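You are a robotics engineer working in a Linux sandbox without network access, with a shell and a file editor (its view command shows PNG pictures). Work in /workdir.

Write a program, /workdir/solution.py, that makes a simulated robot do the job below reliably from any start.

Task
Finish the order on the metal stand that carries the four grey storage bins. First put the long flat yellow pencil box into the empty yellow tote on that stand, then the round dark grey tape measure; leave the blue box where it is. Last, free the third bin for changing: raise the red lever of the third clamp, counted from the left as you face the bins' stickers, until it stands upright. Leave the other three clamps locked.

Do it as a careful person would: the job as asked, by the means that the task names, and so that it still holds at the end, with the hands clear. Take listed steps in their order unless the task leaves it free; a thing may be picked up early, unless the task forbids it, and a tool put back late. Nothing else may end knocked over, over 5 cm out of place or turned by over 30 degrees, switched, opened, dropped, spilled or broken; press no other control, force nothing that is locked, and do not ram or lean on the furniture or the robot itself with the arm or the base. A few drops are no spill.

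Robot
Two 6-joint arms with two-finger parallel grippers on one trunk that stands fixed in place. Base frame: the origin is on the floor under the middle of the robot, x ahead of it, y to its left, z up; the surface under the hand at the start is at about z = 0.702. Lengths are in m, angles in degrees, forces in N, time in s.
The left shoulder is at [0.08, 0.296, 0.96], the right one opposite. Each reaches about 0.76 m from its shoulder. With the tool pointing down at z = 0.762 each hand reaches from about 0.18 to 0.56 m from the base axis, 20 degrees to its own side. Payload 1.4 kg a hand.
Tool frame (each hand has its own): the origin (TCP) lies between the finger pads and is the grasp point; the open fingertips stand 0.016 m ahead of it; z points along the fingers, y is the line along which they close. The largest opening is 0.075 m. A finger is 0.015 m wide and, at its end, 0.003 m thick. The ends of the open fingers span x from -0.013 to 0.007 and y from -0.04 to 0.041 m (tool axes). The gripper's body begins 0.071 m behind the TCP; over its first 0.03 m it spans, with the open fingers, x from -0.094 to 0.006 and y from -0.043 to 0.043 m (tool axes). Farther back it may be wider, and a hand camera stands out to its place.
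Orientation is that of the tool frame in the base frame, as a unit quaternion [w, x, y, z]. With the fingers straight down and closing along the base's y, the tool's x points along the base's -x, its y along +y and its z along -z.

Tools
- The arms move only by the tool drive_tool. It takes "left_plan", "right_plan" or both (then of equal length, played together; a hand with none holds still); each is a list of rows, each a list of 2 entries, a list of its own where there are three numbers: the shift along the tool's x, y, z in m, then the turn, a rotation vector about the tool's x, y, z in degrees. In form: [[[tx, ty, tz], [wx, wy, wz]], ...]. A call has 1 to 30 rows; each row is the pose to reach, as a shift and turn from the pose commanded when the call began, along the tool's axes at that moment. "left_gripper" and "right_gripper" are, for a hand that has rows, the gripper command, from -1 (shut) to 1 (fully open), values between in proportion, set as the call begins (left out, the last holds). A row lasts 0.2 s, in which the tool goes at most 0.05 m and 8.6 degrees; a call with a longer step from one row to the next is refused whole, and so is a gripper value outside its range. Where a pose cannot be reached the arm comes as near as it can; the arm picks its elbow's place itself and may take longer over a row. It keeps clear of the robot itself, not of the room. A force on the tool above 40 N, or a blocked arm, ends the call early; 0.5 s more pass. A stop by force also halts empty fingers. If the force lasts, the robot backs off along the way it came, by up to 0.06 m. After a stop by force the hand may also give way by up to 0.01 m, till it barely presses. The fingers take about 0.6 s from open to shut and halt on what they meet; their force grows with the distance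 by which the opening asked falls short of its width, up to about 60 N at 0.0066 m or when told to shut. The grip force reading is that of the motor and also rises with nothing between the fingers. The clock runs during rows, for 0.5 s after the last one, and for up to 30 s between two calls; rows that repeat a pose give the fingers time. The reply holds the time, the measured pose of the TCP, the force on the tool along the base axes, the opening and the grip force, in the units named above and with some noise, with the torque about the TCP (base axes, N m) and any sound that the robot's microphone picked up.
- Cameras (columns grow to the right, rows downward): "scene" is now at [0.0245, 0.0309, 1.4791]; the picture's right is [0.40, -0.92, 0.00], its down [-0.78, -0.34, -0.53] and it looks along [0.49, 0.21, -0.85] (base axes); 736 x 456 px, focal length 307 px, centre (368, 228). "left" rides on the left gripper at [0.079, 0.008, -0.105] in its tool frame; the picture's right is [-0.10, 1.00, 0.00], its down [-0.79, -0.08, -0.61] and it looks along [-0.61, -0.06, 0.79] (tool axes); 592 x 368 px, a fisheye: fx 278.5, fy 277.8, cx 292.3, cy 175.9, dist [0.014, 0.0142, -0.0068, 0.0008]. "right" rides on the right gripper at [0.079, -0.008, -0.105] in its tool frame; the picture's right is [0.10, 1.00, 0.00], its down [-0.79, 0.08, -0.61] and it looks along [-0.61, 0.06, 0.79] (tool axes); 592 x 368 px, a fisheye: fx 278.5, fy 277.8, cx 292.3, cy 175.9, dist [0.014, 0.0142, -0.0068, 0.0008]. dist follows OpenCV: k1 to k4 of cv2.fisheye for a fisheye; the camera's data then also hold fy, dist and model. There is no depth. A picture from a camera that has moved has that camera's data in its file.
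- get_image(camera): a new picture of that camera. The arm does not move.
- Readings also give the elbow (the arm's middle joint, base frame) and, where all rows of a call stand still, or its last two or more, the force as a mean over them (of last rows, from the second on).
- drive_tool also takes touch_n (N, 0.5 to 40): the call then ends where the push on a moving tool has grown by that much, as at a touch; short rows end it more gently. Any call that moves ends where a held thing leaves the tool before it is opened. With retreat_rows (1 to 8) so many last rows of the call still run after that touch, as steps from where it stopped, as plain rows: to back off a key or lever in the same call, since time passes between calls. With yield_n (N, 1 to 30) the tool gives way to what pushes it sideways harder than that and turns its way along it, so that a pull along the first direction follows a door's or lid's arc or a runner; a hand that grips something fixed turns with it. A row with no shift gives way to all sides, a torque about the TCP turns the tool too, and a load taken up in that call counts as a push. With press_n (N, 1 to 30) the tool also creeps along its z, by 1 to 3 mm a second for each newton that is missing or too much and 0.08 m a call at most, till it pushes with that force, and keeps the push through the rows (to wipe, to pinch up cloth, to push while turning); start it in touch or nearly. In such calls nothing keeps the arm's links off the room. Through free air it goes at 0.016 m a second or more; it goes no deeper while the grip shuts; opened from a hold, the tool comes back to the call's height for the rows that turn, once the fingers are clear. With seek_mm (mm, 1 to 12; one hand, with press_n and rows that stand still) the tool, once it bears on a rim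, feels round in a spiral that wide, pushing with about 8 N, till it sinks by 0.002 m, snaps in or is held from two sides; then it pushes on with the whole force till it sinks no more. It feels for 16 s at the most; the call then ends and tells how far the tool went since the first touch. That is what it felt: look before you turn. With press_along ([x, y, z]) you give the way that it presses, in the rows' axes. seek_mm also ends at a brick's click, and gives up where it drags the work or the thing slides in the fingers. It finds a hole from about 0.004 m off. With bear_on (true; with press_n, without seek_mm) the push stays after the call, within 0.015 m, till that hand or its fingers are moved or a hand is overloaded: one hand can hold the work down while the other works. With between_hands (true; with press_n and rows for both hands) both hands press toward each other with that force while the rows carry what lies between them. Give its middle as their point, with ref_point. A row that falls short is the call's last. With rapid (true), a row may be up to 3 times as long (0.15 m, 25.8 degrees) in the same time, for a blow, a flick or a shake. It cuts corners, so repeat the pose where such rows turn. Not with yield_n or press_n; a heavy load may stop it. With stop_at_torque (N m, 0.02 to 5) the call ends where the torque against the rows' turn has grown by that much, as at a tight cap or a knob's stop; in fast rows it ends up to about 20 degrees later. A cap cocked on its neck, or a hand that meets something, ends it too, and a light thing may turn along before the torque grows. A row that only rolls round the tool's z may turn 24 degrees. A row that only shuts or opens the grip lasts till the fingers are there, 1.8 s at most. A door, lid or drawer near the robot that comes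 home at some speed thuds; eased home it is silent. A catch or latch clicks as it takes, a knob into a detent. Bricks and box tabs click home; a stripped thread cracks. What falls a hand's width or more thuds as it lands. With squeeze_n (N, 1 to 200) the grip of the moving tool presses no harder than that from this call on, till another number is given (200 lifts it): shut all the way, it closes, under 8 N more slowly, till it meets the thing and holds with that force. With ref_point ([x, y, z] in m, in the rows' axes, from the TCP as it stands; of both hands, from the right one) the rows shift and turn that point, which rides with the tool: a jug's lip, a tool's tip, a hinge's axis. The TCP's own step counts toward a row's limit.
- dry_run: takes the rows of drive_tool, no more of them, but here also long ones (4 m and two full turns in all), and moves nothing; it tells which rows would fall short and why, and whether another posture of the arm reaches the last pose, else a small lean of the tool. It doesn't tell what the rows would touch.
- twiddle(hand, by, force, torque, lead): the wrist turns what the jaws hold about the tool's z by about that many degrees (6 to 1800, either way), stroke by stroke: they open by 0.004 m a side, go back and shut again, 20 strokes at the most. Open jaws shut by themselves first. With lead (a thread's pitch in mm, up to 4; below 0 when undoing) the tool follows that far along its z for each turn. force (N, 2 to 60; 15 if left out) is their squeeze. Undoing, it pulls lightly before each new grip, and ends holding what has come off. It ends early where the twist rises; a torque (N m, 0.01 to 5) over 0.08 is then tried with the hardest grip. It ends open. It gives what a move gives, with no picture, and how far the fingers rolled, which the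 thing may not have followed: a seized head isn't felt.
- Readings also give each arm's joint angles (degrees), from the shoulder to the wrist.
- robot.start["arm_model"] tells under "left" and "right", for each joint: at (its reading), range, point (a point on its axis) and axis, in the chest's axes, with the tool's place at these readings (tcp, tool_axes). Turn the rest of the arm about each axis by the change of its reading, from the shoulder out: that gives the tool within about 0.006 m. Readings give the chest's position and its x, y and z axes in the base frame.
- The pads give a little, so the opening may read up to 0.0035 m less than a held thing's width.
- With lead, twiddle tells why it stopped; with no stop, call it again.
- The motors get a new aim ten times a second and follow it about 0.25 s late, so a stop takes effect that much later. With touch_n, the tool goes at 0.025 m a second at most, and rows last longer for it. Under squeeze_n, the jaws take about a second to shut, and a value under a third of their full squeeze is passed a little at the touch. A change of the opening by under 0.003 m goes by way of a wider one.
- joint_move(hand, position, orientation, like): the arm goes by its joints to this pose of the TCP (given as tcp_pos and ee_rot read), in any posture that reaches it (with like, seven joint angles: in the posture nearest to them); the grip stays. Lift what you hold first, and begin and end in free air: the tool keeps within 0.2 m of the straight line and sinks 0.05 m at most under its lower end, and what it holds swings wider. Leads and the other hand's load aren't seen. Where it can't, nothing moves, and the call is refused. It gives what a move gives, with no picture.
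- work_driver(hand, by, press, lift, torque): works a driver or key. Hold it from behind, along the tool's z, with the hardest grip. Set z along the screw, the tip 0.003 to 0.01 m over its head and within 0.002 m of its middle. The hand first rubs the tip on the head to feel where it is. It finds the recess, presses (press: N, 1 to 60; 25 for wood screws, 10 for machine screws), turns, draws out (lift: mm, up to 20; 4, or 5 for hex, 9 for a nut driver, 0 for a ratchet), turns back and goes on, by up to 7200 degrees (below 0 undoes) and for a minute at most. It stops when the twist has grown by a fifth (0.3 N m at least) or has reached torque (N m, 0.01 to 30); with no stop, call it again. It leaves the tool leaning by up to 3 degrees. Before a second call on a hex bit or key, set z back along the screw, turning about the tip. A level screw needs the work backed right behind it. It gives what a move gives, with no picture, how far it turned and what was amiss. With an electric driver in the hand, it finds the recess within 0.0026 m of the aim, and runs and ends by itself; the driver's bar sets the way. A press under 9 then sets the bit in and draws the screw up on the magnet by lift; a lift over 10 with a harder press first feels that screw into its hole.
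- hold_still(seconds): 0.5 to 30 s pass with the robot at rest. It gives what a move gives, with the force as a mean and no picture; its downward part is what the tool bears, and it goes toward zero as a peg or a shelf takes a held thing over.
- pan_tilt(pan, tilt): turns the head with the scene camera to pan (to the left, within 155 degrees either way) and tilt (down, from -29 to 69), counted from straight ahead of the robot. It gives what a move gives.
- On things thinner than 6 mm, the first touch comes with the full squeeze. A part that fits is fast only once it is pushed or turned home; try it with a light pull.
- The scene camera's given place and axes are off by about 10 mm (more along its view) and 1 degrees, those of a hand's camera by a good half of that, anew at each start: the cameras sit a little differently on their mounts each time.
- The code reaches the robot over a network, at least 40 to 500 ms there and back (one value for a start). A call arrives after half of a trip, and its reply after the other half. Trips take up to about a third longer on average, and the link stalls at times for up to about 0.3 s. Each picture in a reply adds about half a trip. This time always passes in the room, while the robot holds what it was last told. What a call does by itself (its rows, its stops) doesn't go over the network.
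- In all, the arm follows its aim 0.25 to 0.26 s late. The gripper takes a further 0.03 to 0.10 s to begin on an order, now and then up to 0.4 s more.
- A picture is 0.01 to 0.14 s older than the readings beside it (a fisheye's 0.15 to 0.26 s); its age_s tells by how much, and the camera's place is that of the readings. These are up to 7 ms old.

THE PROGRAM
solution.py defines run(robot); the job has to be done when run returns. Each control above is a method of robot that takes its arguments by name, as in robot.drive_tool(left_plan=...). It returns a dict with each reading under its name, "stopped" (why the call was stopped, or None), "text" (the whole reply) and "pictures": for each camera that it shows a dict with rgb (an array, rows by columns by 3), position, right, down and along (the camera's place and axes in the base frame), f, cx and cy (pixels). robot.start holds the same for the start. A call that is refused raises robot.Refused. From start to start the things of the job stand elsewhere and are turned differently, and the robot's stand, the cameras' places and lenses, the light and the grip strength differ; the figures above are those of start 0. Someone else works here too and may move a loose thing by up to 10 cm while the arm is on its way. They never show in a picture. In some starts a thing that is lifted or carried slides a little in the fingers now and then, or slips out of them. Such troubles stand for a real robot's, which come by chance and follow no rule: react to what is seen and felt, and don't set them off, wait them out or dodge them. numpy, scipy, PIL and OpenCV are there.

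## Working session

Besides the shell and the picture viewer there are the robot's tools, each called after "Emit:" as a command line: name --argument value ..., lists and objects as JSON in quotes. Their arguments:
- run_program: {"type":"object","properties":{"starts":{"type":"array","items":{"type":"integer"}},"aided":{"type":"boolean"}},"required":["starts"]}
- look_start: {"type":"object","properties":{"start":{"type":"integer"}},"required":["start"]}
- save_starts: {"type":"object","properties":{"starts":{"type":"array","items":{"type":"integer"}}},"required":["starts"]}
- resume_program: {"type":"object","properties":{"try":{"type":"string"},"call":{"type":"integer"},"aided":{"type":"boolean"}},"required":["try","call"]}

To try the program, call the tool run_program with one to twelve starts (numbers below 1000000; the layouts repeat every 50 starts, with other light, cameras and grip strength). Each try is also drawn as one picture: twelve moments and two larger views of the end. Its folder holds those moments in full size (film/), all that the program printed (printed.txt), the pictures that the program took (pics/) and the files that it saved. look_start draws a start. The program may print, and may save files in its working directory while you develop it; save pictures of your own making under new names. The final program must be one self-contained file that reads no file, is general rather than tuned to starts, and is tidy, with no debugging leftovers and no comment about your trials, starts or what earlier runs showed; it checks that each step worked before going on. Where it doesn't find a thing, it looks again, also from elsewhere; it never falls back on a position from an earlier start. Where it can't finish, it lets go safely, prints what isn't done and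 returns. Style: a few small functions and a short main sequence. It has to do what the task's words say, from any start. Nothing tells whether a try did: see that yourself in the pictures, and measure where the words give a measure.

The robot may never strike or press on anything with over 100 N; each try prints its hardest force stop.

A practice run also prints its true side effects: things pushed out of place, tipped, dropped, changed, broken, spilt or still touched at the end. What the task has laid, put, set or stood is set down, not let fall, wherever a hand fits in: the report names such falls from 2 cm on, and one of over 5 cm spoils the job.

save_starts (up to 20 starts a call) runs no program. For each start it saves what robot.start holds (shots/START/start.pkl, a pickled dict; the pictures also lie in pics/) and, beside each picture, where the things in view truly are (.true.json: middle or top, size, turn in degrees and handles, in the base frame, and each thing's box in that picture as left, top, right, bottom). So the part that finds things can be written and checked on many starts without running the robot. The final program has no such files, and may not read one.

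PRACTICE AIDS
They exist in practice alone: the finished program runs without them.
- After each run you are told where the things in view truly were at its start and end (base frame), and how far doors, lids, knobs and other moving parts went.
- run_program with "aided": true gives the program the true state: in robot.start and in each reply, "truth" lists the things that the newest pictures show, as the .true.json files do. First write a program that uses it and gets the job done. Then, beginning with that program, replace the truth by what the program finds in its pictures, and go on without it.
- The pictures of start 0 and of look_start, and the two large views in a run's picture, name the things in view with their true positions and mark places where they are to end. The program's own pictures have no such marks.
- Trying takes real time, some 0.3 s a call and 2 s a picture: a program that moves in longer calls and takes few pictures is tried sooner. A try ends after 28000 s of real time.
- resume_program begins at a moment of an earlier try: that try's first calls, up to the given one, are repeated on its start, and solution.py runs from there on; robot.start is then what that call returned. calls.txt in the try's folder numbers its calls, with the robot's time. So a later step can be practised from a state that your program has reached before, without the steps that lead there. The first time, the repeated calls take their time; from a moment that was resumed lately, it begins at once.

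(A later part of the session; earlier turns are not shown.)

```bash
cd /workdir && wc -l src/*.py dev/*.py && cat src/a_head.py src/b_plan.py
```

```text
  224 src/a_head.py
  289 src/b_plan.py
  272 src/c_vision.py
  103 src/d_arm.py
  200 src/e_job.py
   64 dev/aided_job.py
   31 dev/e1.py
   29 dev/e2.py
   20 dev/exp_base.py
    6 dev/extra.py
   63 dev/feas.py
   18 dev/feas2.py
   17 dev/feas3.py
   43 dev/kin.py
   22 dev/load.py
   11 dev/mont.py
    9 dev/park_job.py
    7 dev/show.py
   51 dev/spy.py
   14 dev/summ.py
   11 dev/t1.py
   19 dev/t10.py
    9 dev/t11.py
   21 dev/t12.py
   54 dev/t13.py
   17 dev/t14.py
   27 dev/t2.py
   19 dev/t3.py
   10 dev/t4.py
   37 dev/t5.py
   10 dev/t6.py
   23 dev/t7.py
   23 dev/t8.py
   10 dev/t9.py
   12 dev/top.py
 1795 total
"""Packs the pencil box and the tape measure into the tote, then opens the third clamp.

The head camera finds everything roughly and the hand cameras guide the last centimetres.
Where no one arm reaches both an item and the tote's floor, one hand sets the item down
at a spot on the stand that both reach, and the other takes it on from there.
"""
from dataclasses import dataclass, field, replace
from itertools import product

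import cv2
import numpy as np
from scipy.ndimage import map_coordinates
from scipy.optimize import least_squares, minimize
from scipy.spatial.transform import Rotation

X, Y, Z = np.eye(3)
BOX, TAPE, BLUE, TOTE, HANDLE = "pencil box", "tape measure", "blue box", "tote", "red handle"

# The stand and the things on it (m).
TOP = 0.702
HALF_SIZE = {BOX: (0.09, 0.03, 0.0125), TAPE: (0.035, 0.016, 0.0335),
             BLUE: (0.05, 0.035, 0.0225), TOTE: (0.121, 0.176, 0.12), HANDLE: (0.032, 0.011, 0.006)}
TOTE_TAPER, TOTE_CORNER, TOTE_FLOOR = 0.022, 0.03, 0.005
PIVOT_HEIGHT, CLAMP_PITCH = 0.028, 0.48
OUTER_HANDLES = np.array([(-0.0765, 0.95, 0.018), (-0.0765, -0.484, 0.018)])  # from the third pivot
PIVOT_TO_EDGE, PIVOT_TO_BINS, BIN_HEIGHT = 0.38, 0.095, 0.31
LEVER_REST, HANDLE_RADIUS = np.radians(12.6), 0.08
LEVER_STROKE = [(0, 0.135, 0.03), (0, 0.085, 0.022), (10, 0.085, 0.009), (20, 0.088, 0.009),
                (30, 0.09, 0.009), (40, 0.088, 0.009), (50, 0.085, 0.009), (62, 0.08, 0.009),
                (75, 0.08, 0.009), (88, 0.08, 0.009)]  # fingertips: degrees up, m along and under it

# The arms (m, rad). Joints: swing, shoulder, elbow, wrist pitch, wrist yaw, roll.
SIDE = {"left": 1, "right": -1}
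SHOULDER, UPPER, FORE, WRIST, HAND, CRANK = 0.02, 0.264, 0.2522, 0.074, 0.1664, 0.044
BEND = np.radians(13.76)
LOW, HIGH = np.radians([[-100, -30, 28, -83, -80, -113], [100, 112, 165, 83, 80, 113]])
OPEN, FINGERTIP = 0.075, 0.016
FINGER = np.array([(-41.2, 0, -35), (-26.3, 0, -12), (-15.7, 0, 4), (-4.6, 0, 16), (7, 0, 16), (7, 2.4, 16),
                   (7, 7.3, -10.9), (7, 23.4, -49.3), (7, 23.4, -66)]) / 1000  # outline for the hand camera
OVERRUN = 0.06  # how far a correction may go past these limits
HAND_CAMERA = np.array([0.079, 0, -0.105])
CRUISE = TOP + 0.33  # a height of the tool that clears the tote
SQUEEZE = 40  # N
ROOM = 0.045  # clearance beyond which a pose counts as quite free
EXTRA_CARRY = 3.0  # cost of one more pick and set-down, as against that of tight clearances
ON_STAND = (0.05, 0.05, 1e-4, 1e-4, 1e-4, 0.5)  # how far off a guessed pose may be (m, rad)
BY_HAND = (0.02, 0.02, 0.012, 0.05, 0.05, 0.1)


class Setback(Exception):
    """A step did not work out; the job may go on after a fresh look."""


@dataclass
class Thing:
    """A loose thing: its middle, its axes (x the long one, z up) and half its size along them."""
    name: str
    p: np.ndarray
    R: np.ndarray
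    half: np.ndarray

    @property
    def yaw(self):
        return np.arctan2(self.R[1, 0], self.R[0, 0])

    @property
    def tipped(self):
        return self.half[2] != HALF_SIZE[self.name][2]


@dataclass
class Scene:
    """What is known of the stand: the third lever's pivot, the tote and the small things."""
    pivot: np.ndarray = None
    tote: Thing = None
    items: dict = field(default_factory=dict)

    def without(self, name):
        return replace(self, items={n: t for n, t in self.items.items() if n != name})

    def in_tote(self, place):
        return outside_tote(place[:3], self.tote) < 0


# ---------------------------------------------------------------- geometry

def turn(axes, *angles):
    """Rotation matrices from turns about the named moving axes."""
    angles = np.stack(np.broadcast_arrays(*angles), -1)
    return Rotation.from_euler(axes, angles.reshape(-1, len(axes))).as_matrix().reshape(
        angles.shape[:-1] + (3, 3))


def grid(*ranges):
    return np.array(list(product(*ranges)), float)


def apply(R, v):
    return np.einsum("...ij,...j->...i", R, v)


def dot(a, b):
    return (a * b).sum(-1)


def norm(v):
    return np.sqrt(dot(v, v))


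def resting(name, x, y, yaw):
    half = np.array(HALF_SIZE[name])
    return Thing(name, np.array([x, y, TOP + half[2]]), turn("Z", yaw), half)


def lever_point(pivot, angle, radius, under=0.0):
    """A point so far along the lever and so far under it, the lever raised by this angle."""
    local = -np.multiply.outer(radius, X) - np.multiply.outer(under, Z)
    return pivot + apply(turn("Y", angle + LEVER_REST), local)


def handle_at(pivot, angle=0.0):
    return Thing(HANDLE, lever_point(pivot, angle, HANDLE_RADIUS), turn("Y", angle + LEVER_REST),
                 np.array(HALF_SIZE[HANDLE]))


def arm_base(hand):
    return np.array([0.06, 0.3 * SIDE[hand], 0.96])


def forward(hand, q):
    """Tool position, tool axes and the centres of balls that cover the forearm and wrist."""
    swing, shoulder, elbow, pitch, yaw, roll = np.moveaxis(q, -1, 0)[..., None]
    out = np.cos(swing) * X + np.sin(swing) * Y

    def way(angle):
        return out * np.sin(angle) + Z * np.cos(angle)

    link, under = way(shoulder + elbow + pitch), way(shoulder + elbow + pitch + np.pi / 2)
    knuckle = (arm_base(hand) + SHOULDER * out + UPPER * way(shoulder)
               + FORE * way(shoulder + elbow - BEND))
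    wrist = knuckle + WRIST * link
    z = link * np.cos(yaw) + np.cross(Z, out) * np.sin(yaw)
    x = under * np.cos(roll) + np.cross(z, under) * np.sin(roll)
    balls = [knuckle - back * way(shoulder + elbow) for back in (0.2, 0.15, 0.1, 0.05, 0)]
    balls += [wrist, wrist - 0.06 * under, knuckle - 0.04 * under + 0.02 * link]
    return wrist + HAND * z + CRANK * x, np.stack([x, np.cross(z, x), z], -1), np.stack(balls, -2)


ARM_RADII = [0.032, 0.03, 0.03, 0.03, 0.042, 0.035, 0.04, 0.035]


def inverse(hand, p, R):
    """Joint angles for tool poses; a pose out of reach gives angles beyond the limits."""
    x, z = R[..., 0], R[..., 2]
    wrist = p - HAND * z - CRANK * x - arm_base(hand)
    swing = np.arctan2(wrist[..., 1], wrist[..., 0])
    out = np.cos(swing)[..., None] * X + np.sin(swing)[..., None] * Y
    slope = np.arctan2(dot(z, out), z[..., 2]) % (2 * np.pi)
    u = dot(wrist, out) - SHOULDER - WRIST * np.sin(slope)
    v = wrist[..., 2] - WRIST * np.cos(slope)
    fold = np.arccos(np.clip((u * u + v * v - UPPER ** 2 - FORE ** 2) / (2 * UPPER * FORE), -1, 1))
    shoulder = np.arctan2(u, v) - np.arctan2(FORE * np.sin(fold), UPPER + FORE * np.cos(fold))
    under = out * np.cos(slope)[..., None] - Z * np.sin(slope)[..., None]
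    yaw = np.arcsin(np.clip(dot(z, np.cross(Z, out)), -1, 1))
    roll = np.arctan2(dot(x, np.cross(z, under)), dot(x, under))
    return np.stack([swing, shoulder, fold + BEND, slope - shoulder - fold - BEND, yaw, roll], -1)


def reachable(q, spare=0.0):
    return ((q >= LOW + spare) & (q <= HIGH - spare)).all(-1)


def hand_balls(gap):
    """Balls (x, y, z, radius) in the tool frame that cover the gripper at this opening."""
    balls = [(0.088, 0, -0.117, 0.022), (0.04, 0, -0.12, 0.012), (-0.044, 0, -0.11, 0.033)]
    for side in (-1, 1):
        y = side * gap / 2
        balls += [(-0.003, y, 0.01, 0.006), (-0.012, y, -0.018, 0.014), (-0.03, y, -0.045, 0.02)]
        balls += [(x, side * max(gap / 2 + 0.014, 0.032), -0.066, 0.012) for x in (-0.082, -0.003)]
    return np.array(balls)


def thing_balls(thing):
    """Balls that fill a thing, in the frame that its pose is given in."""
    radius = thing.half.min()
    inner = np.unique(grid((-1, 0, 1), (-1, 1), (-1, 1)) * (thing.half - radius), axis=0)
    return np.c_[thing.p + inner @ thing.R.T, np.full(len(inner), radius)]


def box_distance(local, half):
    beyond = np.abs(local) - half
    return norm(np.maximum(beyond, 0)) + np.minimum(beyond.max(-1), 0)


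def outside_tote(points, tote):
    """Level distance from the tote's wall, below zero within it."""
    inset = np.clip(1 - (points[..., 2:] - TOP) / (2 * tote.half[2]), 0, 1) * TOTE_TAPER
    local = ((points - tote.p) @ tote.R)[..., :2]
    return box_distance(local, tote.half[:2] - inset - TOTE_CORNER) - TOTE_CORNER


def clearance(points, radii, scene):
    """Free room round balls. Room to low things, which are passed slowly, counts double."""
    x, y, z = np.moveaxis(points - (scene.pivot[0], scene.pivot[1], TOP), -1, 0)
    tote = np.hypot(outside_tote(points, scene.tote), np.maximum(z - 2 * scene.tote.half[2], 0))
    bins = np.maximum(PIVOT_TO_BINS - x, z - BIN_HEIGHT)
    beside = (y + CLAMP_PITCH / 2) % CLAMP_PITCH - CLAMP_PITCH / 2
    low = [box_distance(np.stack([x, beside, z], -1), (0.11, 0.015, 0.06))]
    low += [box_distance((points - t.p) @ t.R, t.half) for t in scene.items.values()]
    return np.minimum(np.minimum(tote, bins) - radii, 2 * (np.min(low, 0) - radii))


def body(hand, q, balls):
    """Centres and radii of the arm's balls and of the given ones, which ride with the tool."""
    p, R, arm = forward(hand, q)
    riding = p[..., None, :] + balls[:, :3] @ np.swapaxes(R, -1, -2)
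    return np.concatenate([arm, riding], -2), np.r_[ARM_RADII, balls[:, 3]]


def crowding(room):
    """The cost of having only so much clearance."""
    return np.where(room > 0.003, (np.maximum(ROOM - room, 0) / 0.02) ** 3, np.inf)


# ---------------------------------------------------------------- planning

def densify(path, step=0.04):
    """The same joint path in steps of at most so many radians."""
    legs = [np.linspace(a, b, int(np.abs(b - a).max() / step) + 2)[1:]
            for a, b in zip(path[:-1], path[1:])]
    return np.vstack([path[0], *legs])


def resample(path, along, at):
    return np.stack([np.interp(at, along, joint) for joint in path.T], -1)


def reach(hand, p, R):
    """Joint angles for a tool pose, the tool leaning outward as far as the arm needs."""
    swing = inverse(hand, p, R)[0]
    options = inverse(hand, p, turn("ZYZ", swing, -np.radians(np.arange(0, 70, 0.5)), -swing) @ R)
    excess = np.maximum(np.maximum(options - HIGH, LOW - options), 0)[:, :5].sum(1)
    return np.clip(options[excess.argmin()], LOW - OVERRUN, HIGH + OVERRUN)


def climb(hand, q, height):
    """Joint path straight up to a height."""
    p, R, _ = forward(hand, q)
    return [q] + [reach(hand, np.r_[p[:2], z], R) for z in np.arange(height, p[2] + 0.003, -0.02)[::-1]]


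def lookout(hand, place):
    """A posture high over the stand from which the hand's camera sees this place."""
    way = place - arm_base(hand)
    q = np.radians(grid([0], range(-20, 60, 4), range(40, 120, 4), range(30, 79, 4), [0], [0]))
    q[:, 0] = np.arctan2(way[1], way[0])
    p, R, _ = forward(hand, q)
    sight = place - p - apply(R, HAND_CAMERA)
    off_centre = dot(sight, R[..., 0]) / norm(sight) + 0.4
    return q[(np.abs(off_centre) + 5 * np.abs(p[:, 2] - CRUISE) + 0.3 * norm(sight)).argmin()]


def travel_room(hand, q, balls, scene):
    points, radii = body(hand, q, balls)
    return np.minimum(clearance(points, radii, scene), 1.5 * (points[..., 2] - radii - TOP))


def relax(hand, path, balls, scene):
    """Shortens a joint path while pushing it away from the obstacles."""
    path = densify(path)
    along = np.r_[0, np.cumsum(norm(np.diff(forward(hand, path)[0], axis=0)) + 0.002)]
    path = resample(path, along, np.linspace(0, along[-1], int(along[-1] / 0.025) + 4))
    nudges = np.vstack([np.zeros(6), 1e-5 * np.eye(6)])[:, None]
    weight = np.array([3, 3, 2, 1, 1, 0.3]) * 4

    def cost(flat):
        q = flat.reshape(-1, 6)
        lack = np.maximum(ROOM + 0.01 - travel_room(hand, q + nudges, balls, scene), 0)
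        near = ((lack / 0.03) ** 3).sum(-1)
        steps = np.diff(np.vstack([path[0], q, path[-1]]), axis=0)
        slope = (near[1:] - near[0]).T / 1e-5 - 2 * weight * np.diff(steps, axis=0)
        return near[0].sum() + (weight * steps ** 2).sum(), slope.ravel()

    best = minimize(cost, path[1:-1].ravel(), jac=True, method="L-BFGS-B",
                    bounds=list(zip(LOW, HIGH)) * (len(path) - 2), options={"maxiter": 60})
    return densify(np.vstack([path[0], best.x.reshape(-1, 6), path[-1]]))


def route(hand, start, goal, balls, scene):
    """A clear joint path: low and direct if there is room, else over the tote's rim."""
    options = []
    for height in (0, TOP + 0.18, TOP + 0.36):
        path = relax(hand, climb(hand, start, height) + climb(hand, goal, height)[::-1], balls, scene)
        room = travel_room(hand, path, balls, scene).min(-1)
        spare = room.min() - min(room[0], room[-1], 0.03)
        if spare > -0.004:
            return path
        options.append((spare, path))
    spare, path = max(options, key=lambda option: option[0])
    if spare < -0.02:
        raise Setback("no clear way for the arm")
    return path


def grips_for(thing):
    """Ways to hold a thing from above: tool positions and axes in its frame, and their costs."""
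    shifts = (-0.04, -0.02, 0, 0.02, 0.04) if thing.half[0] > 0.06 else (0,)
    shift, lean = grid(shifts, np.radians(range(-35, 36, 7))).T
    cost = (shift / 0.025) ** 2 + (lean / 0.6) ** 2
    return shift[:, None] * X + 0.005 * Z, turn("Y", np.pi + lean), cost


def release_gap(thing):
    return min(2 * thing.half[1] + 0.016, OPEN)


def tips_below(R, gap):
    """How far the lower fingertip hangs under the grasp point."""
    return np.abs(R[..., 2, :]) @ (0.007, gap / 2, FINGERTIP)


def holding_poses(thing, spots, grip_p, grip_R):
    """Tool poses (grips by spots) that hold the thing at spots (x, y, floor, yaw, bank, cost)."""
    axes = turn("ZX", spots[:, 3], spots[:, 4])
    p = spots[:, :3] + thing.half[2] * Z + apply(axes, grip_p[:, None])
    R = axes @ grip_R[:, None]
    too_low = np.maximum(spots[:, 2] + tips_below(R, release_gap(thing)) + 0.001 - p[..., 2], 0)
    return p + too_low[..., None] * axes[..., 2], R


def spot_costs(hand, thing, spots, grip_p, grip_R, gap, scene):
    """How hard it is to hold the thing with each grip at each spot; infinite if impossible."""
    p, R = holding_poses(thing, spots, grip_p, grip_R)
    q = inverse(hand, p, R)
    able = reachable(q, 0.07)
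    points, radii = body(hand, q[able], hand_balls(gap))
    above = np.where(radii > 0.01, 3 * (points[..., 2] - radii - TOP), 1)
    cost = np.full(able.shape, np.inf)
    cost[able] = crowding(np.minimum(clearance(points, radii, scene), above).min(-1))
    return cost + spots[:, 5]


def footprints(thing, spots):
    """The thing's balls as it rests at each spot."""
    balls = thing_balls(replace(thing, p=thing.half[2] * Z, R=np.eye(3)))
    return spots[:, None, :3] + apply(turn("Z", spots[:, 3])[:, None], balls[:, :3]), balls[:, 3]


def free_spots(thing, spots, scene):
    """Those spots at which the thing has room, the cramped ones at a higher cost."""
    spots[:, 5] += crowding(clearance(*footprints(thing, spots), scene).min(-1) + 0.005)
    return spots[np.isfinite(spots[:, 5])]


def pick_spots(thing):
    """Where the thing lies, with the twists and banks that the closing jaws can take up."""
    twists, steepest = ((-0.35, 0, 0.35), 0.55) if thing.half[1] < 0.02 else ((0,), 0.32)
    flip, twist, bank = grid((0, np.pi), twists, np.linspace(-steepest, steepest, 15)).T
    cost = (twist / 0.2) ** 2 + (2.5 * bank / steepest) ** 2
    return np.c_[np.tile(thing.p - thing.half[2] * Z, (len(cost), 1)), thing.yaw + flip + twist, bank, cost]


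def varied(thing, spots):
    """The spots also half a turn round, and with the thing banked a little."""
    flip, bank = grid((0, np.pi), (-0.12, 0, 0.12)).T
    change = np.c_[np.zeros((len(flip), 3)), flip, bank, (bank * thing.half[2] / 0.0025) ** 2]
    return (spots + change[:, None]).reshape(-1, 6)


def least_by_spot(cost):
    """The least cost at each spot, out of the costs of all grips at the varied spots."""
    return np.min(np.split(cost.min(0), 6), 0)


def tote_spots(thing, scene):
    """Free spots on the tote's floor, and at a higher cost on the pencil box if that lies there."""
    x, y, yaw = grid(np.linspace(-0.06, 0.06, 9), np.linspace(-0.1, 0.1, 9),
                     np.radians(range(0, 180, 15))).T
    places = scene.tote.p[:2] + np.c_[x, y] @ scene.tote.R[:2, :2].T
    spots = [np.c_[places, 0 * x + TOP + TOTE_FLOOR, scene.tote.yaw + yaw, 0 * x, 0 * x]]
    box = scene.items.get(BOX)
    if box and scene.in_tote(box.p) and not box.tipped:
        spots += [np.r_[box.p + box.R @ (along, 0, box.half[2] + 0.002), box.yaw + twist, 0, 2 + abs(twist)]
                  for along, twist in grid(np.linspace(-0.05, 0.05, 5), np.radians(range(-90, 90, 15)))]
    return free_spots(thing, np.vstack(spots), scene)


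def leave_room(thing, spots, later, scene):
    """Adds to each spot in the tote the cost of setting a later thing down beside it."""
    others = tote_spots(later, scene)
    grip_p, grip_R, grip_cost = grips_for(later)
    cost = [spot_costs(hand, later, varied(later, others), grip_p, grip_R, release_gap(later), scene)
            + grip_cost[:, None] for hand in SIDE]
    cost = least_by_spot(np.vstack(cost))
    others, cost = others[cost < 10], cost[cost < 10]
    points, radii = footprints(replace(later, half=later.half + 0.012 * Y), others)
    for spot in spots:
        local = ((points - spot[:3]) @ turn("Z", spot[3]))[..., :2]
        room = (box_distance(local, thing.half[:2]) - radii).min(-1)
        spot[5] += (cost + crowding(2 * room)).min(initial=12)
    return spots


def stand_spots(thing, across, scene):
    """Free spots on the front of the stand's top, at these places across it."""
    edge = scene.pivot[0] - PIVOT_TO_EDGE
    spots = grid(edge + np.arange(0.05, 0.2, 0.02), across, [TOP], np.radians(range(0, 180, 20)), [0], [0])
    points, radii = footprints(thing, spots)
    spots[:, 5] = (norm(spots[:, :2] - thing.p[:2])
                   + 0.5 * crowding((points[..., 0] - radii - edge).min(-1) - 0.005))
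    return free_spots(thing, spots[(outside_tote(points, scene.tote) > 0).all(-1)], scene)


def relay_spots(thing, taker, goals, scene):
    """Spots on the stand from which the taker's hand can bring the thing on to the goals."""
    spots = stand_spots(thing, np.arange(-0.26, 0.2, 0.025), scene)
    grip_p, grip_R, cost = grips_for(thing)
    cost = cost + spot_costs(taker, thing, goals, grip_p, grip_R, release_gap(thing), scene).min(1)
    onward = cost[:, None] + spot_costs(taker, thing, varied(thing, spots), grip_p, grip_R, OPEN, scene)
    spots[:, 5] = least_by_spot(onward) + EXTRA_CARRY
    return varied(thing, spots[np.isfinite(spots[:, 5])])


@dataclass
class Move:
    """One carry: the hand, its grip, and the spots where it picks the thing up and sets it down."""
    thing: Thing
    hand: str
    grip_p: np.ndarray
    grip_R: np.ndarray
    origin: np.ndarray
    goal: np.ndarray
    cost: float

    def pose(self, spot):
        p, R = holding_poses(self.thing, spot[None], self.grip_p, self.grip_R)
        return p[0, 0], R[0, 0]


def easiest_carry(hand, thing, goals, scene):
    grip_p, grip_R, grip_cost = grips_for(thing)
    origins = pick_spots(thing)
    pick = spot_costs(hand, thing, origins, grip_p, grip_R, OPEN, scene)
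    place = spot_costs(hand, thing, goals, grip_p, grip_R, release_gap(thing), scene)
    total = grip_cost + pick.min(1) + place.min(1, initial=np.inf)
    g = total.argmin()
    goal = goals[place[g].argmin()] if len(goals) else None
    return Move(thing, hand, grip_p[[g]], grip_R[[g]], origins[pick[g].argmin()], goal, total[g])


def resting_spot(move, scene):
    """A spot on the stand at which to give up a carry."""
    spots = varied(move.thing, stand_spots(move.thing, np.arange(-0.4, 0.6, 0.025), scene))
    spots = np.vstack([np.r_[move.origin[:5], 10], spots])
    return spots[spot_costs(move.hand, move.thing, spots, move.grip_p, move.grip_R, OPEN, scene).argmin()]


def toward_tote(name, scene, later):
    """The easiest carry of a thing into the tote, or else to within the other hand's reach."""
    thing, rest = scene.items[name], scene.without(name)
    goals = tote_spots(thing, rest)
    if later:
        goals = leave_room(thing, goals, resting(later, 0, 0, 0), rest)
    goals = varied(thing, goals)
    moves = [easiest_carry(hand, thing, spots, rest)
             for hand, other in (("left", "right"), ("right", "left"))
             for spots in (goals, relay_spots(thing, other, goals, rest))]
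    return min(moves, key=lambda move: move.cost)


def plan_move(name, scene, later):
    """The next carry for the named thing; where the later one is in its way, that goes aside."""
    move = toward_tote(name, scene, later)
    if later in scene.items and move.cost > 3 * EXTRA_CARRY:
        freed = toward_tote(name, scene.without(later), later)
        if freed.cost + 1.5 * EXTRA_CARRY < move.cost:
            thing, rest = scene.items[later], scene.without(later)
            spots = stand_spots(thing, scene.pivot[1] - np.arange(0, 0.55, 0.025), rest)
            for busy in (freed.origin, freed.goal):
                spots = spots[norm(spots[:, :2] - busy[:2]) > 0.17]
            aside = easiest_carry("right", thing, varied(thing, spots), rest)
            if aside.cost + freed.cost + EXTRA_CARRY < move.cost:
                return aside
    if not np.isfinite(move.cost):
        raise Setback(f"neither hand can bring the {name} to the tote")
    return move


def plan_stroke(hand, tips, scene):
    """Joint path that takes the shut fingertips through these points, and its cost."""
    heading, slope, roll = np.radians(grid(range(-5, 86, 5), range(10, 46, 5), range(-135, 136, 15))).T
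    R = turn("ZYZ", -SIDE[hand] * heading, np.pi / 2 + slope, roll)
    total, paths = np.zeros(1), None
    for tip in tips:
        q = inverse(hand, tip - FINGERTIP * R[..., 2], R)
        able = reachable(q, 0.07)
        q = q[able]
        points, radii = body(hand, q, hand_balls(0))
        far = norm(points - tip) > 0.06
        room = np.minimum(clearance(points, radii, scene), 2 * (points[..., 2] - radii - TOP))
        cost = crowding(np.where(far, room, 1).min(-1)) + (slope[able] / 0.5) ** 2
        q, cost = q[np.isfinite(cost)], cost[np.isfinite(cost)]
        if not len(q):
            return None, np.inf
        if paths is None:
            total, paths = cost, q[:, None]
            continue
        ways = total + 30 * norm(q[:, None] - paths[:, -1]) ** 2
        total = ways.min(1) + cost
        paths = np.concatenate([paths[ways.argmin(1)], q[:, None]], 1)
    return paths[total.argmin()], total.min()
```

```bash
cd /workdir && cat src/d_arm.py src/e_job.py dev/spy.py dev/extra.py
```

```text
# ---------------------------------------------------------------- motion

class Arm:
    """One arm: its readings, the pose last commanded (aim), and its moves."""

    def __init__(self, robot, hand):
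        self.robot, self.hand = robot, hand
        self.load = None  # the held thing, in the tool frame
        self.note(robot.start)
        self.aim = self.q
        self.rest = np.radians([70 * SIDE[hand], 5, 85, 65, 0, 0])
        self.mount_score = finger_match(robot.start["pictures"][hand], self.p, self.R)

    def note(self, reply):
        self.p = np.array(reply[f"{self.hand}_tcp_pos"])
        self.R = Rotation.from_quat(np.roll(reply[f"{self.hand}_ee_rot"], -1)).as_matrix()
        self.q = inverse(self.hand, self.p, self.R)
        self.gap = reply[f"{self.hand}_finger_gap"]

    def call(self, rows, **options):
        reply = self.robot.drive_tool(**{f"{self.hand}_plan": rows}, **options)
        self.note(reply)
        if self.load and (self.gap < self.load.half.min() or "left the tool" in reply["text"]):
            name, self.load, self.aim = self.load.name, None, self.q
            raise Setback(f"the {name} slipped out of the fingers")
        if reply["stopped"] or "out of reach" in reply["text"]:
            self.aim = self.q
            raise Setback(reply["stopped"] or f"the {self.hand} arm fell short")

    def drive(self, path, pace=0.035):
        """Follows a joint path with a soft start and end, at up to pace metres a row."""
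        path = densify(np.vstack([self.aim, path]))
        p, R, _ = forward(self.hand, path)
        swept = Rotation.from_matrix(np.swapaxes(R[:-1], 1, 2) @ R[1:]).magnitude()
        along = np.r_[0, np.cumsum(np.maximum(norm(np.diff(p, axis=0)) / pace, swept / 0.13) + 1e-6)]
        count = int(along[-1]) + 3 if along[-1] > 1 else 1
        speed = np.minimum(np.minimum(np.arange(count) + 1, np.arange(count, 0, -1)), 3)
        stops = resample(path, along, np.cumsum(speed) / speed.sum() * along[-1])
        for part in np.array_split(stops, (count + 29) // 30):
            (p0, R0, _), (p, R, _) = forward(self.hand, self.aim), forward(self.hand, part)
            turns = Rotation.from_matrix(R0.T @ R).as_rotvec(degrees=True)
            self.aim = part[-1]
            self.call(np.stack([(p - p0) @ R0, turns], 1).tolist())

    def balls(self):
        return np.vstack([hand_balls(self.gap)] + ([thing_balls(self.load)] if self.load else []))

    def travel(self, goal, scene):
        self.drive(route(self.hand, self.aim, goal, self.balls(), scene))

    def settle(self, goal, within=0.0015):
        """Moves to the goal and makes up for the lag of the soft joints; gives what is left of it."""
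        target = forward(self.hand, goal)[0]
        for _ in range(4):
            if norm(self.p - target) < within and np.abs(goal - self.q)[4:].max() < 0.02:
                break
            self.drive(np.clip(goal + np.clip(self.aim - self.q, -0.03, 0.03), LOW - OVERRUN, HIGH + OVERRUN), 0.015)
        return self.p - target

    def shift(self, by, pace=0.015):
        p, R, _ = forward(self.hand, self.aim)
        path = inverse(self.hand, p + np.linspace(0.25, 1, 4)[:, None] * by, R)
        self.drive(np.clip(path, LOW - OVERRUN, HIGH + OVERRUN), pace)

    def rise(self, by):
        self.drive(climb(self.hand, self.aim, self.p[2] + by), 0.02)

    def jaws(self, gap):
        self.call([[[0, 0, 0], [0, 0, 0]]], squeeze_n=SQUEEZE, **{f"{self.hand}_gripper": min(2 * gap / OPEN - 1, 1)})

    def lag(self):
        """How far the tool stands above its aim."""
        return self.p[2] - forward(self.hand, self.aim)[0][2]

    def touch_down(self):
        """Goes down in small steps until the tool stays behind its aim, then eases the push."""
        free = self.lag()
        for _ in range(10):
            self.shift(-0.007 * Z)
            if self.lag() - free > 0.01:
                return self.shift(0.005 * Z)
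        raise Setback("nothing bears the load")

    def park(self, scene):
        if np.abs(self.aim - self.rest).max() > 0.1:
            self.travel(self.rest, scene)

    def view(self):
        """A picture of the hand's camera, the gripper masked; open fingers show how the camera sits."""
        picture = self.robot.get_image(camera=self.hand)["pictures"][self.hand]
        if self.gap > OPEN - 0.002:
            self.mount_score += finger_match(picture, self.p, self.R)
        view = View(picture, np.r_[MOUNT_SHIFTS[self.mount_score.argmax()], 0, 0, 0])
        palm = self.p + grid((-0.09, 0.007), (-0.062, 0.062), (-0.09, -0.06)) @ self.R.T
        for part in (palm, *finger_lines(self.p, self.R, self.gap)):
            view.hidden |= view.cover(part, 4)
        return view

    def look_at(self, place, scene):
        self.travel(lookout(self.hand, np.r_[place[:2], TOP]), scene)
        view = self.view()
        self.park(scene)
        return view


# ---------------------------------------------------------------- the job

class Job:
    """The robot, its arms, and what has been seen so far."""

    def __init__(self, robot):
        self.robot = robot
        self.arms = {hand: Arm(robot, hand) for hand in ("right", "left")}
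        self.scene = Scene()
        self.head_mount = np.zeros(6)
        self.close_ups = {}  # things that a hand camera saw lying otherwise than the head did

    def head_picture(self, pan=5, tilt=52):
        self.robot.pan_tilt(pan=pan, tilt=tilt)
        return self.robot.get_image(camera="scene")["pictures"]["scene"]

    def park(self):
        for arm in self.arms.values():
            arm.park(self.scene)


def get_bearings(job):
    """Swings the arms out of sight, looks round and finds the row of clamps."""
    for arm in job.arms.values():
        arm.drive(climb(arm.hand, arm.aim, CRUISE) + [arm.rest])
    turns = ((100, 50), (55, 62), (10, 33), (5, 52), (-45, 62), (-95, 52))
    job.head_mount, job.scene.pivot = calibrate_head([job.head_picture(*way) for way in turns])
    return True


def views(job):
    """Ever more views of the stand: by the head first, then by each hand past the tote."""
    for pan in (5, -30):
        yield View(job.head_picture(pan), job.head_mount)
    if not job.scene.tote:
        raise Setback("the tote is not in sight")
    for arm in job.arms.values():
        yield arm.look_at(job.scene.tote.p + 0.05 * X + 0.2 * SIDE[arm.hand] * Y, job.scene)


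def look_in_tote(job, name):
    tote = job.scene.tote
    view = job.arms["left"].look_at(tote.p, job.scene)
    places = tote.p + grid((-0.035, 0.035), (-0.08, 0, 0.08), [0]) @ tote.R.T
    thing = locate(view, ways_to_lie(name, places), 0.05, BY_HAND)
    if not thing or not job.scene.in_tote(thing.p):
        raise Setback(f"the {name} is nowhere to be seen")
    return thing


def survey(job, needed=None):
    """Finds the tote and the things that are not yet in it afresh."""
    job.park()
    scene = job.scene
    packed = {name: thing for name, thing in scene.items.items() if scene.in_tote(thing.p)}
    names, found, before = [name for name in (TOTE, BLUE, BOX, TAPE) if name not in packed], {}, scene.tote
    for view in views(job):
        found = find_things(view, scene.pivot, names) | found
        scene.tote = found.get(TOTE, before)
        if len(found) == len(names):
            break
    scene.items = {name: replace(thing, p=thing.p + scene.tote.p - before.p) for name, thing in packed.items()}
    for name in found.keys() - {TOTE}:
        thing, close = found[name], job.close_ups.pop(name, None)
        if close and norm(close.p - thing.p) < 0.05:
            thing = replace(close, p=np.r_[thing.p[:2], TOP + close.half[2]], R=turn("Z", close.yaw))
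        scene.items[name] = thing
    if needed and needed not in scene.items:
        scene.items[needed] = look_in_tote(job, needed)


def check_tote(job, arm):
    """Makes sure that the tote still stands where it was seen."""
    view = View(job.head_picture(), job.head_mount)
    for centre, radius in zip(*body(arm.hand, arm.q, arm.balls())):
        view.hidden |= view.cover(centre + (radius + 0.01) * grid(*[(-1, 1)] * 3))
    tote = locate(view, ways_to_lie(TOTE, [job.scene.tote.p], job.scene.tote.yaw), 0.11, ON_STAND)
    if tote and norm(corners(tote) - corners(job.scene.tote)).max() > 0.025:
        job.scene.tote = tote
        raise Setback("the tote has moved")


def pick(job, arm, move):
    """Goes down over the thing, sighting it twice on the way, then grips and lifts it."""
    thing, (p, R) = move.thing, move.pose(move.origin)
    to_top = (thing.p[2] + thing.half[2] + tips_below(R, OPEN) - p[2]) * Z

    def posture(seen, lift):
        return reach(arm.hand, seen.p + seen.R @ thing.R.T @ (p - thing.p) + lift,
                     turn("Z", seen.yaw - thing.yaw) @ R)

    arm.jaws(OPEN)
    arm.travel(posture(thing, to_top + 0.04 * Z), job.scene)
    seen = locate(arm.view(), ways_to_lie(thing.name, [thing.p], thing.yaw), 0.045, BY_HAND)
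    if seen and (seen.tipped != thing.tipped or np.cos(seen.yaw - thing.yaw) < 0.95):
        job.close_ups[thing.name], seen = seen, None
    if seen:
        arm.settle(posture(seen, to_top + 0.014 * Z), 0.003)
        seen = locate(arm.view(), [seen], 0.015, BY_HAND)
    if not seen:
        raise Setback(f"the {thing.name} does not lie as it was seen")
    arm.settle(posture(seen, to_top + 0.005 * Z))
    if arm.settle(posture(seen, 0), 0.004)[2] > 0.01:
        raise Setback(f"the fingers did not get round the {thing.name}")
    arm.jaws(0)
    if abs(arm.gap - 2 * thing.half[1]) > 0.01:
        raise Setback(f"no good grip on the {thing.name}")
    arm.load = replace(thing, p=-move.grip_p[0] @ move.grip_R[0], R=move.grip_R[0].T)
    arm.rise(0.06)


def set_down(arm, move, spot, scene):
    """Lowers the load until it bears and lets go; gives the thing as it then lies."""
    thing, (p, R) = move.thing, move.pose(spot)
    arm.travel(reach(arm.hand, p + 0.06 * Z, R), scene)
    arm.settle(reach(arm.hand, p + 0.025 * Z, R), 0.003)
    arm.touch_down()
    arm.load = None
    arm.jaws(release_gap(thing))
    arm.rise(0.07)
    laid = replace(thing, p=spot[:3] + thing.half[2] * Z, R=turn("Z", spot[3]))
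    return locate(arm.view(), [laid], 0.04, BY_HAND) or laid


def carry(job, move):
    """One pick and set-down. After a setback the hand ends empty and lifted clear."""
    arm, name = job.arms[move.hand], move.thing.name
    try:
        pick(job, arm, move)
        del job.scene.items[name]
        check_tote(job, arm)
        if job.scene.in_tote(move.goal):
            p, R = move.pose(move.goal)
            arm.travel(reach(arm.hand, np.r_[p[:2], CRUISE], R), job.scene)
            check_tote(job, arm)
        job.scene.items[name] = set_down(arm, move, move.goal, job.scene)
    except (Setback, job.robot.Refused):
        if arm.load:
            job.scene.items[name] = set_down(arm, move, resting_spot(move, job.scene), job.scene)
        else:
            arm.jaws(max(arm.gap, release_gap(move.thing)))
            arm.rise(0.06)
        raise


def pack(job, name, later=None):
    """Brings the named thing one carry nearer to the tote; true once it lies in there."""
    survey(job, name)
    if job.scene.in_tote(job.scene.items[name].p):
        return True
    carry(job, plan_move(name, job.scene, later))
    return False


def raise_lever(job):
    """Lifts the third clamp's handle on the shut fingertips; true if it then stands upright."""
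    survey(job)
    scene = job.scene
    angle, radius, under = np.transpose(LEVER_STROKE)
    tips = lever_point(scene.pivot, np.radians(angle), radius, under)
    strokes = {hand: plan_stroke(hand, tips, scene) for hand in job.arms}
    arm = job.arms[min(strokes, key=lambda hand: strokes[hand][1])]
    path = strokes[arm.hand][0]
    if path is None:
        raise Setback("no hand gets at the third lever")
    arm.jaws(0)
    arm.travel(climb(arm.hand, path[0], TOP + 0.12)[-1], scene)
    arm.settle(path[0])
    arm.view()
    arm.drive(path[1:], 0.01)
    arm.shift(np.array([-0.05, 0.02 * SIDE[arm.hand], 0.01]))
    seen = locate(arm.view(), [handle_at(scene.pivot, a) for a in np.radians(range(0, 101, 25))], 0.03, BY_HAND)
    return bool(seen) and seen.R[2, 0] < -0.85


def attempt(job, step, *arguments, tries):
    """Repeats a step until it tells that it is done."""
    for _ in range(tries):
        try:
            if step(job, *arguments):
                return True
        except (Setback, job.robot.Refused) as trouble:
            print(f"Setback: {trouble}")
    return False


def run(robot):
    job = Job(robot)
    to_do = [f"put the {BOX} into the tote", f"put the {TAPE} into the tote", "raise the third lever"]
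    if attempt(job, get_bearings, tries=2) and attempt(job, pack, BOX, TAPE, tries=10):
        del to_do[0]
        if attempt(job, pack, TAPE, tries=10):
            del to_do[0]
            if attempt(job, raise_lever, tries=3):
                del to_do[0]
    if job.scene.tote:
        job.park()
    print("Not done: " + "; ".join(to_do) if to_do else "The job is done.")


import pickle,time,traceback,builtins
OUT=[]; LOG=[]; ST={'T':{},'last':None,'tag':''}
def print(*a):
    OUT.append('%5.0f '%ST['last']['time_s']+' '.join(map(str,a)))
    if str(a[0]).startswith(('Setback','Not done','The job')): builtins.print(*a)
np.set_printoptions(precision=3,suppress=True,linewidth=170)
TN={BOX:BOX,TAPE:TAPE,BLUE:'stationery box',TOTE:'spare tote'}
class Spy:
    def __init__(s,r): s.r=r; s.start=r.start; s.Refused=r.Refused; ST['last']=r.start; s.see(r.start)
    def see(s,rep):
        for t in rep.get('truth',[]): ST['T'][t['name']]=t
    def __getattr__(s,n):
        def f(**k):
            rep=getattr(s.r,n)(**k); s.see(rep)
            if 'left_tcp_pos' in rep: ST['last']=rep
            ex=[l for l in rep['text'].split('\n') if not l.startswith(('left_','right_','chest','head','time_s','taken')) and 'joints allow' not in l]
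            if ex and n=='drive_tool': print('   !',ex)
            if n=='drive_tool':
                h=[a for a in k if a.endswith('plan')][0][:-5]; F=np.array(rep[h+'_ft_force'])
                if norm(F)>22: print('   force',F,[x.name for x in traceback.extract_stack()][-6:-2])
            if n=='get_image':
                tag='/'.join(x.name for x in traceback.extract_stack() if x.name in('get_bearings','survey','check_tote','pick','set_down','raise_lever','look_at','look_in_tote','calibrate','lever_is_up'))
                LOG.append(dict(tag=tag+' '+ST['tag'],cam=k['camera'],pic=rep['pictures'][k['camera']],T=dict(ST['T']),last={a:b for a,b in ST['last'].items() if a not in('pictures','truth')}))
            return rep
        return f
_locate=locate
def locate(view,guesses,*a):
    t=_locate(view,guesses,*a)
    if guesses:
        n=guesses[0].name; tr=ST['T'].get(TN.get(n)); o=f'  #{len(LOG)-1} {LOG[-1]["cam"][0]} {n[:4]} {view.share:.2f}'; odd=t is None
        if t is not None and tr:
            d=(t.p-tr['centre'])*1000; dy=(np.degrees(t.yaw)-tr['yaw']+90)%180-90; odd=norm(d)>9 or abs(dy)>7
            o+=f' d{d.round()} {dy:.0f}'+'*'*int(t.tipped)+f' true {tr["centre"]} {tr["yaw"]} {tr["tilt"]}'
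        elif t is not None: o+=f' at {t.p} {np.degrees(t.yaw):.0f} up {-t.R[2,0]:.2f}'+'*'*int(t.tipped)
        if odd or view.bend is not None: print(o+(' NONE' if t is None else ''))
    return t
_plan=plan_move
def plan_move(*a):
    t0=time.process_time(); m=_plan(*a); ST['tag']=m.thing.name
    print('MOVE',m.thing.name,m.hand,'cost %.1f'%m.cost,'shift',m.grip_p[0,0],'lean %.0f bank %.0f'%(np.degrees(np.arcsin(m.grip_R[0,0,2])),np.degrees(m.origin[4])),'from',m.origin[:2],'to',m.goal[:3],'TOTE' if a[1].in_tote(m.goal) else '','%.0fs'%(time.process_time()-t0)); return m
_jaws=Arm.jaws
def jaws(s,g):
    _jaws(s,g)
    if g==0: print('  gap',s.gap,'z %.3f'%s.p[2],'lag',((s.p-forward(s.hand,s.aim)[0])*1000).round())
Arm.jaws=jaws
_run=run
def run(real):
    try: _run(Spy(real))
    finally: open('out.txt','w').write('\n'.join(OUT)+'\n'); pickle.dump(LOG,open('log.pkl','wb'))
_pack=pack
def pack(job,*a):
    if not job.scene.tote:
        survey(job)
        for arm in job.arms.values(): arm.look_at(job.scene.pivot-[.2,.08,0],job.scene)
    return _pack(job,*a)
```

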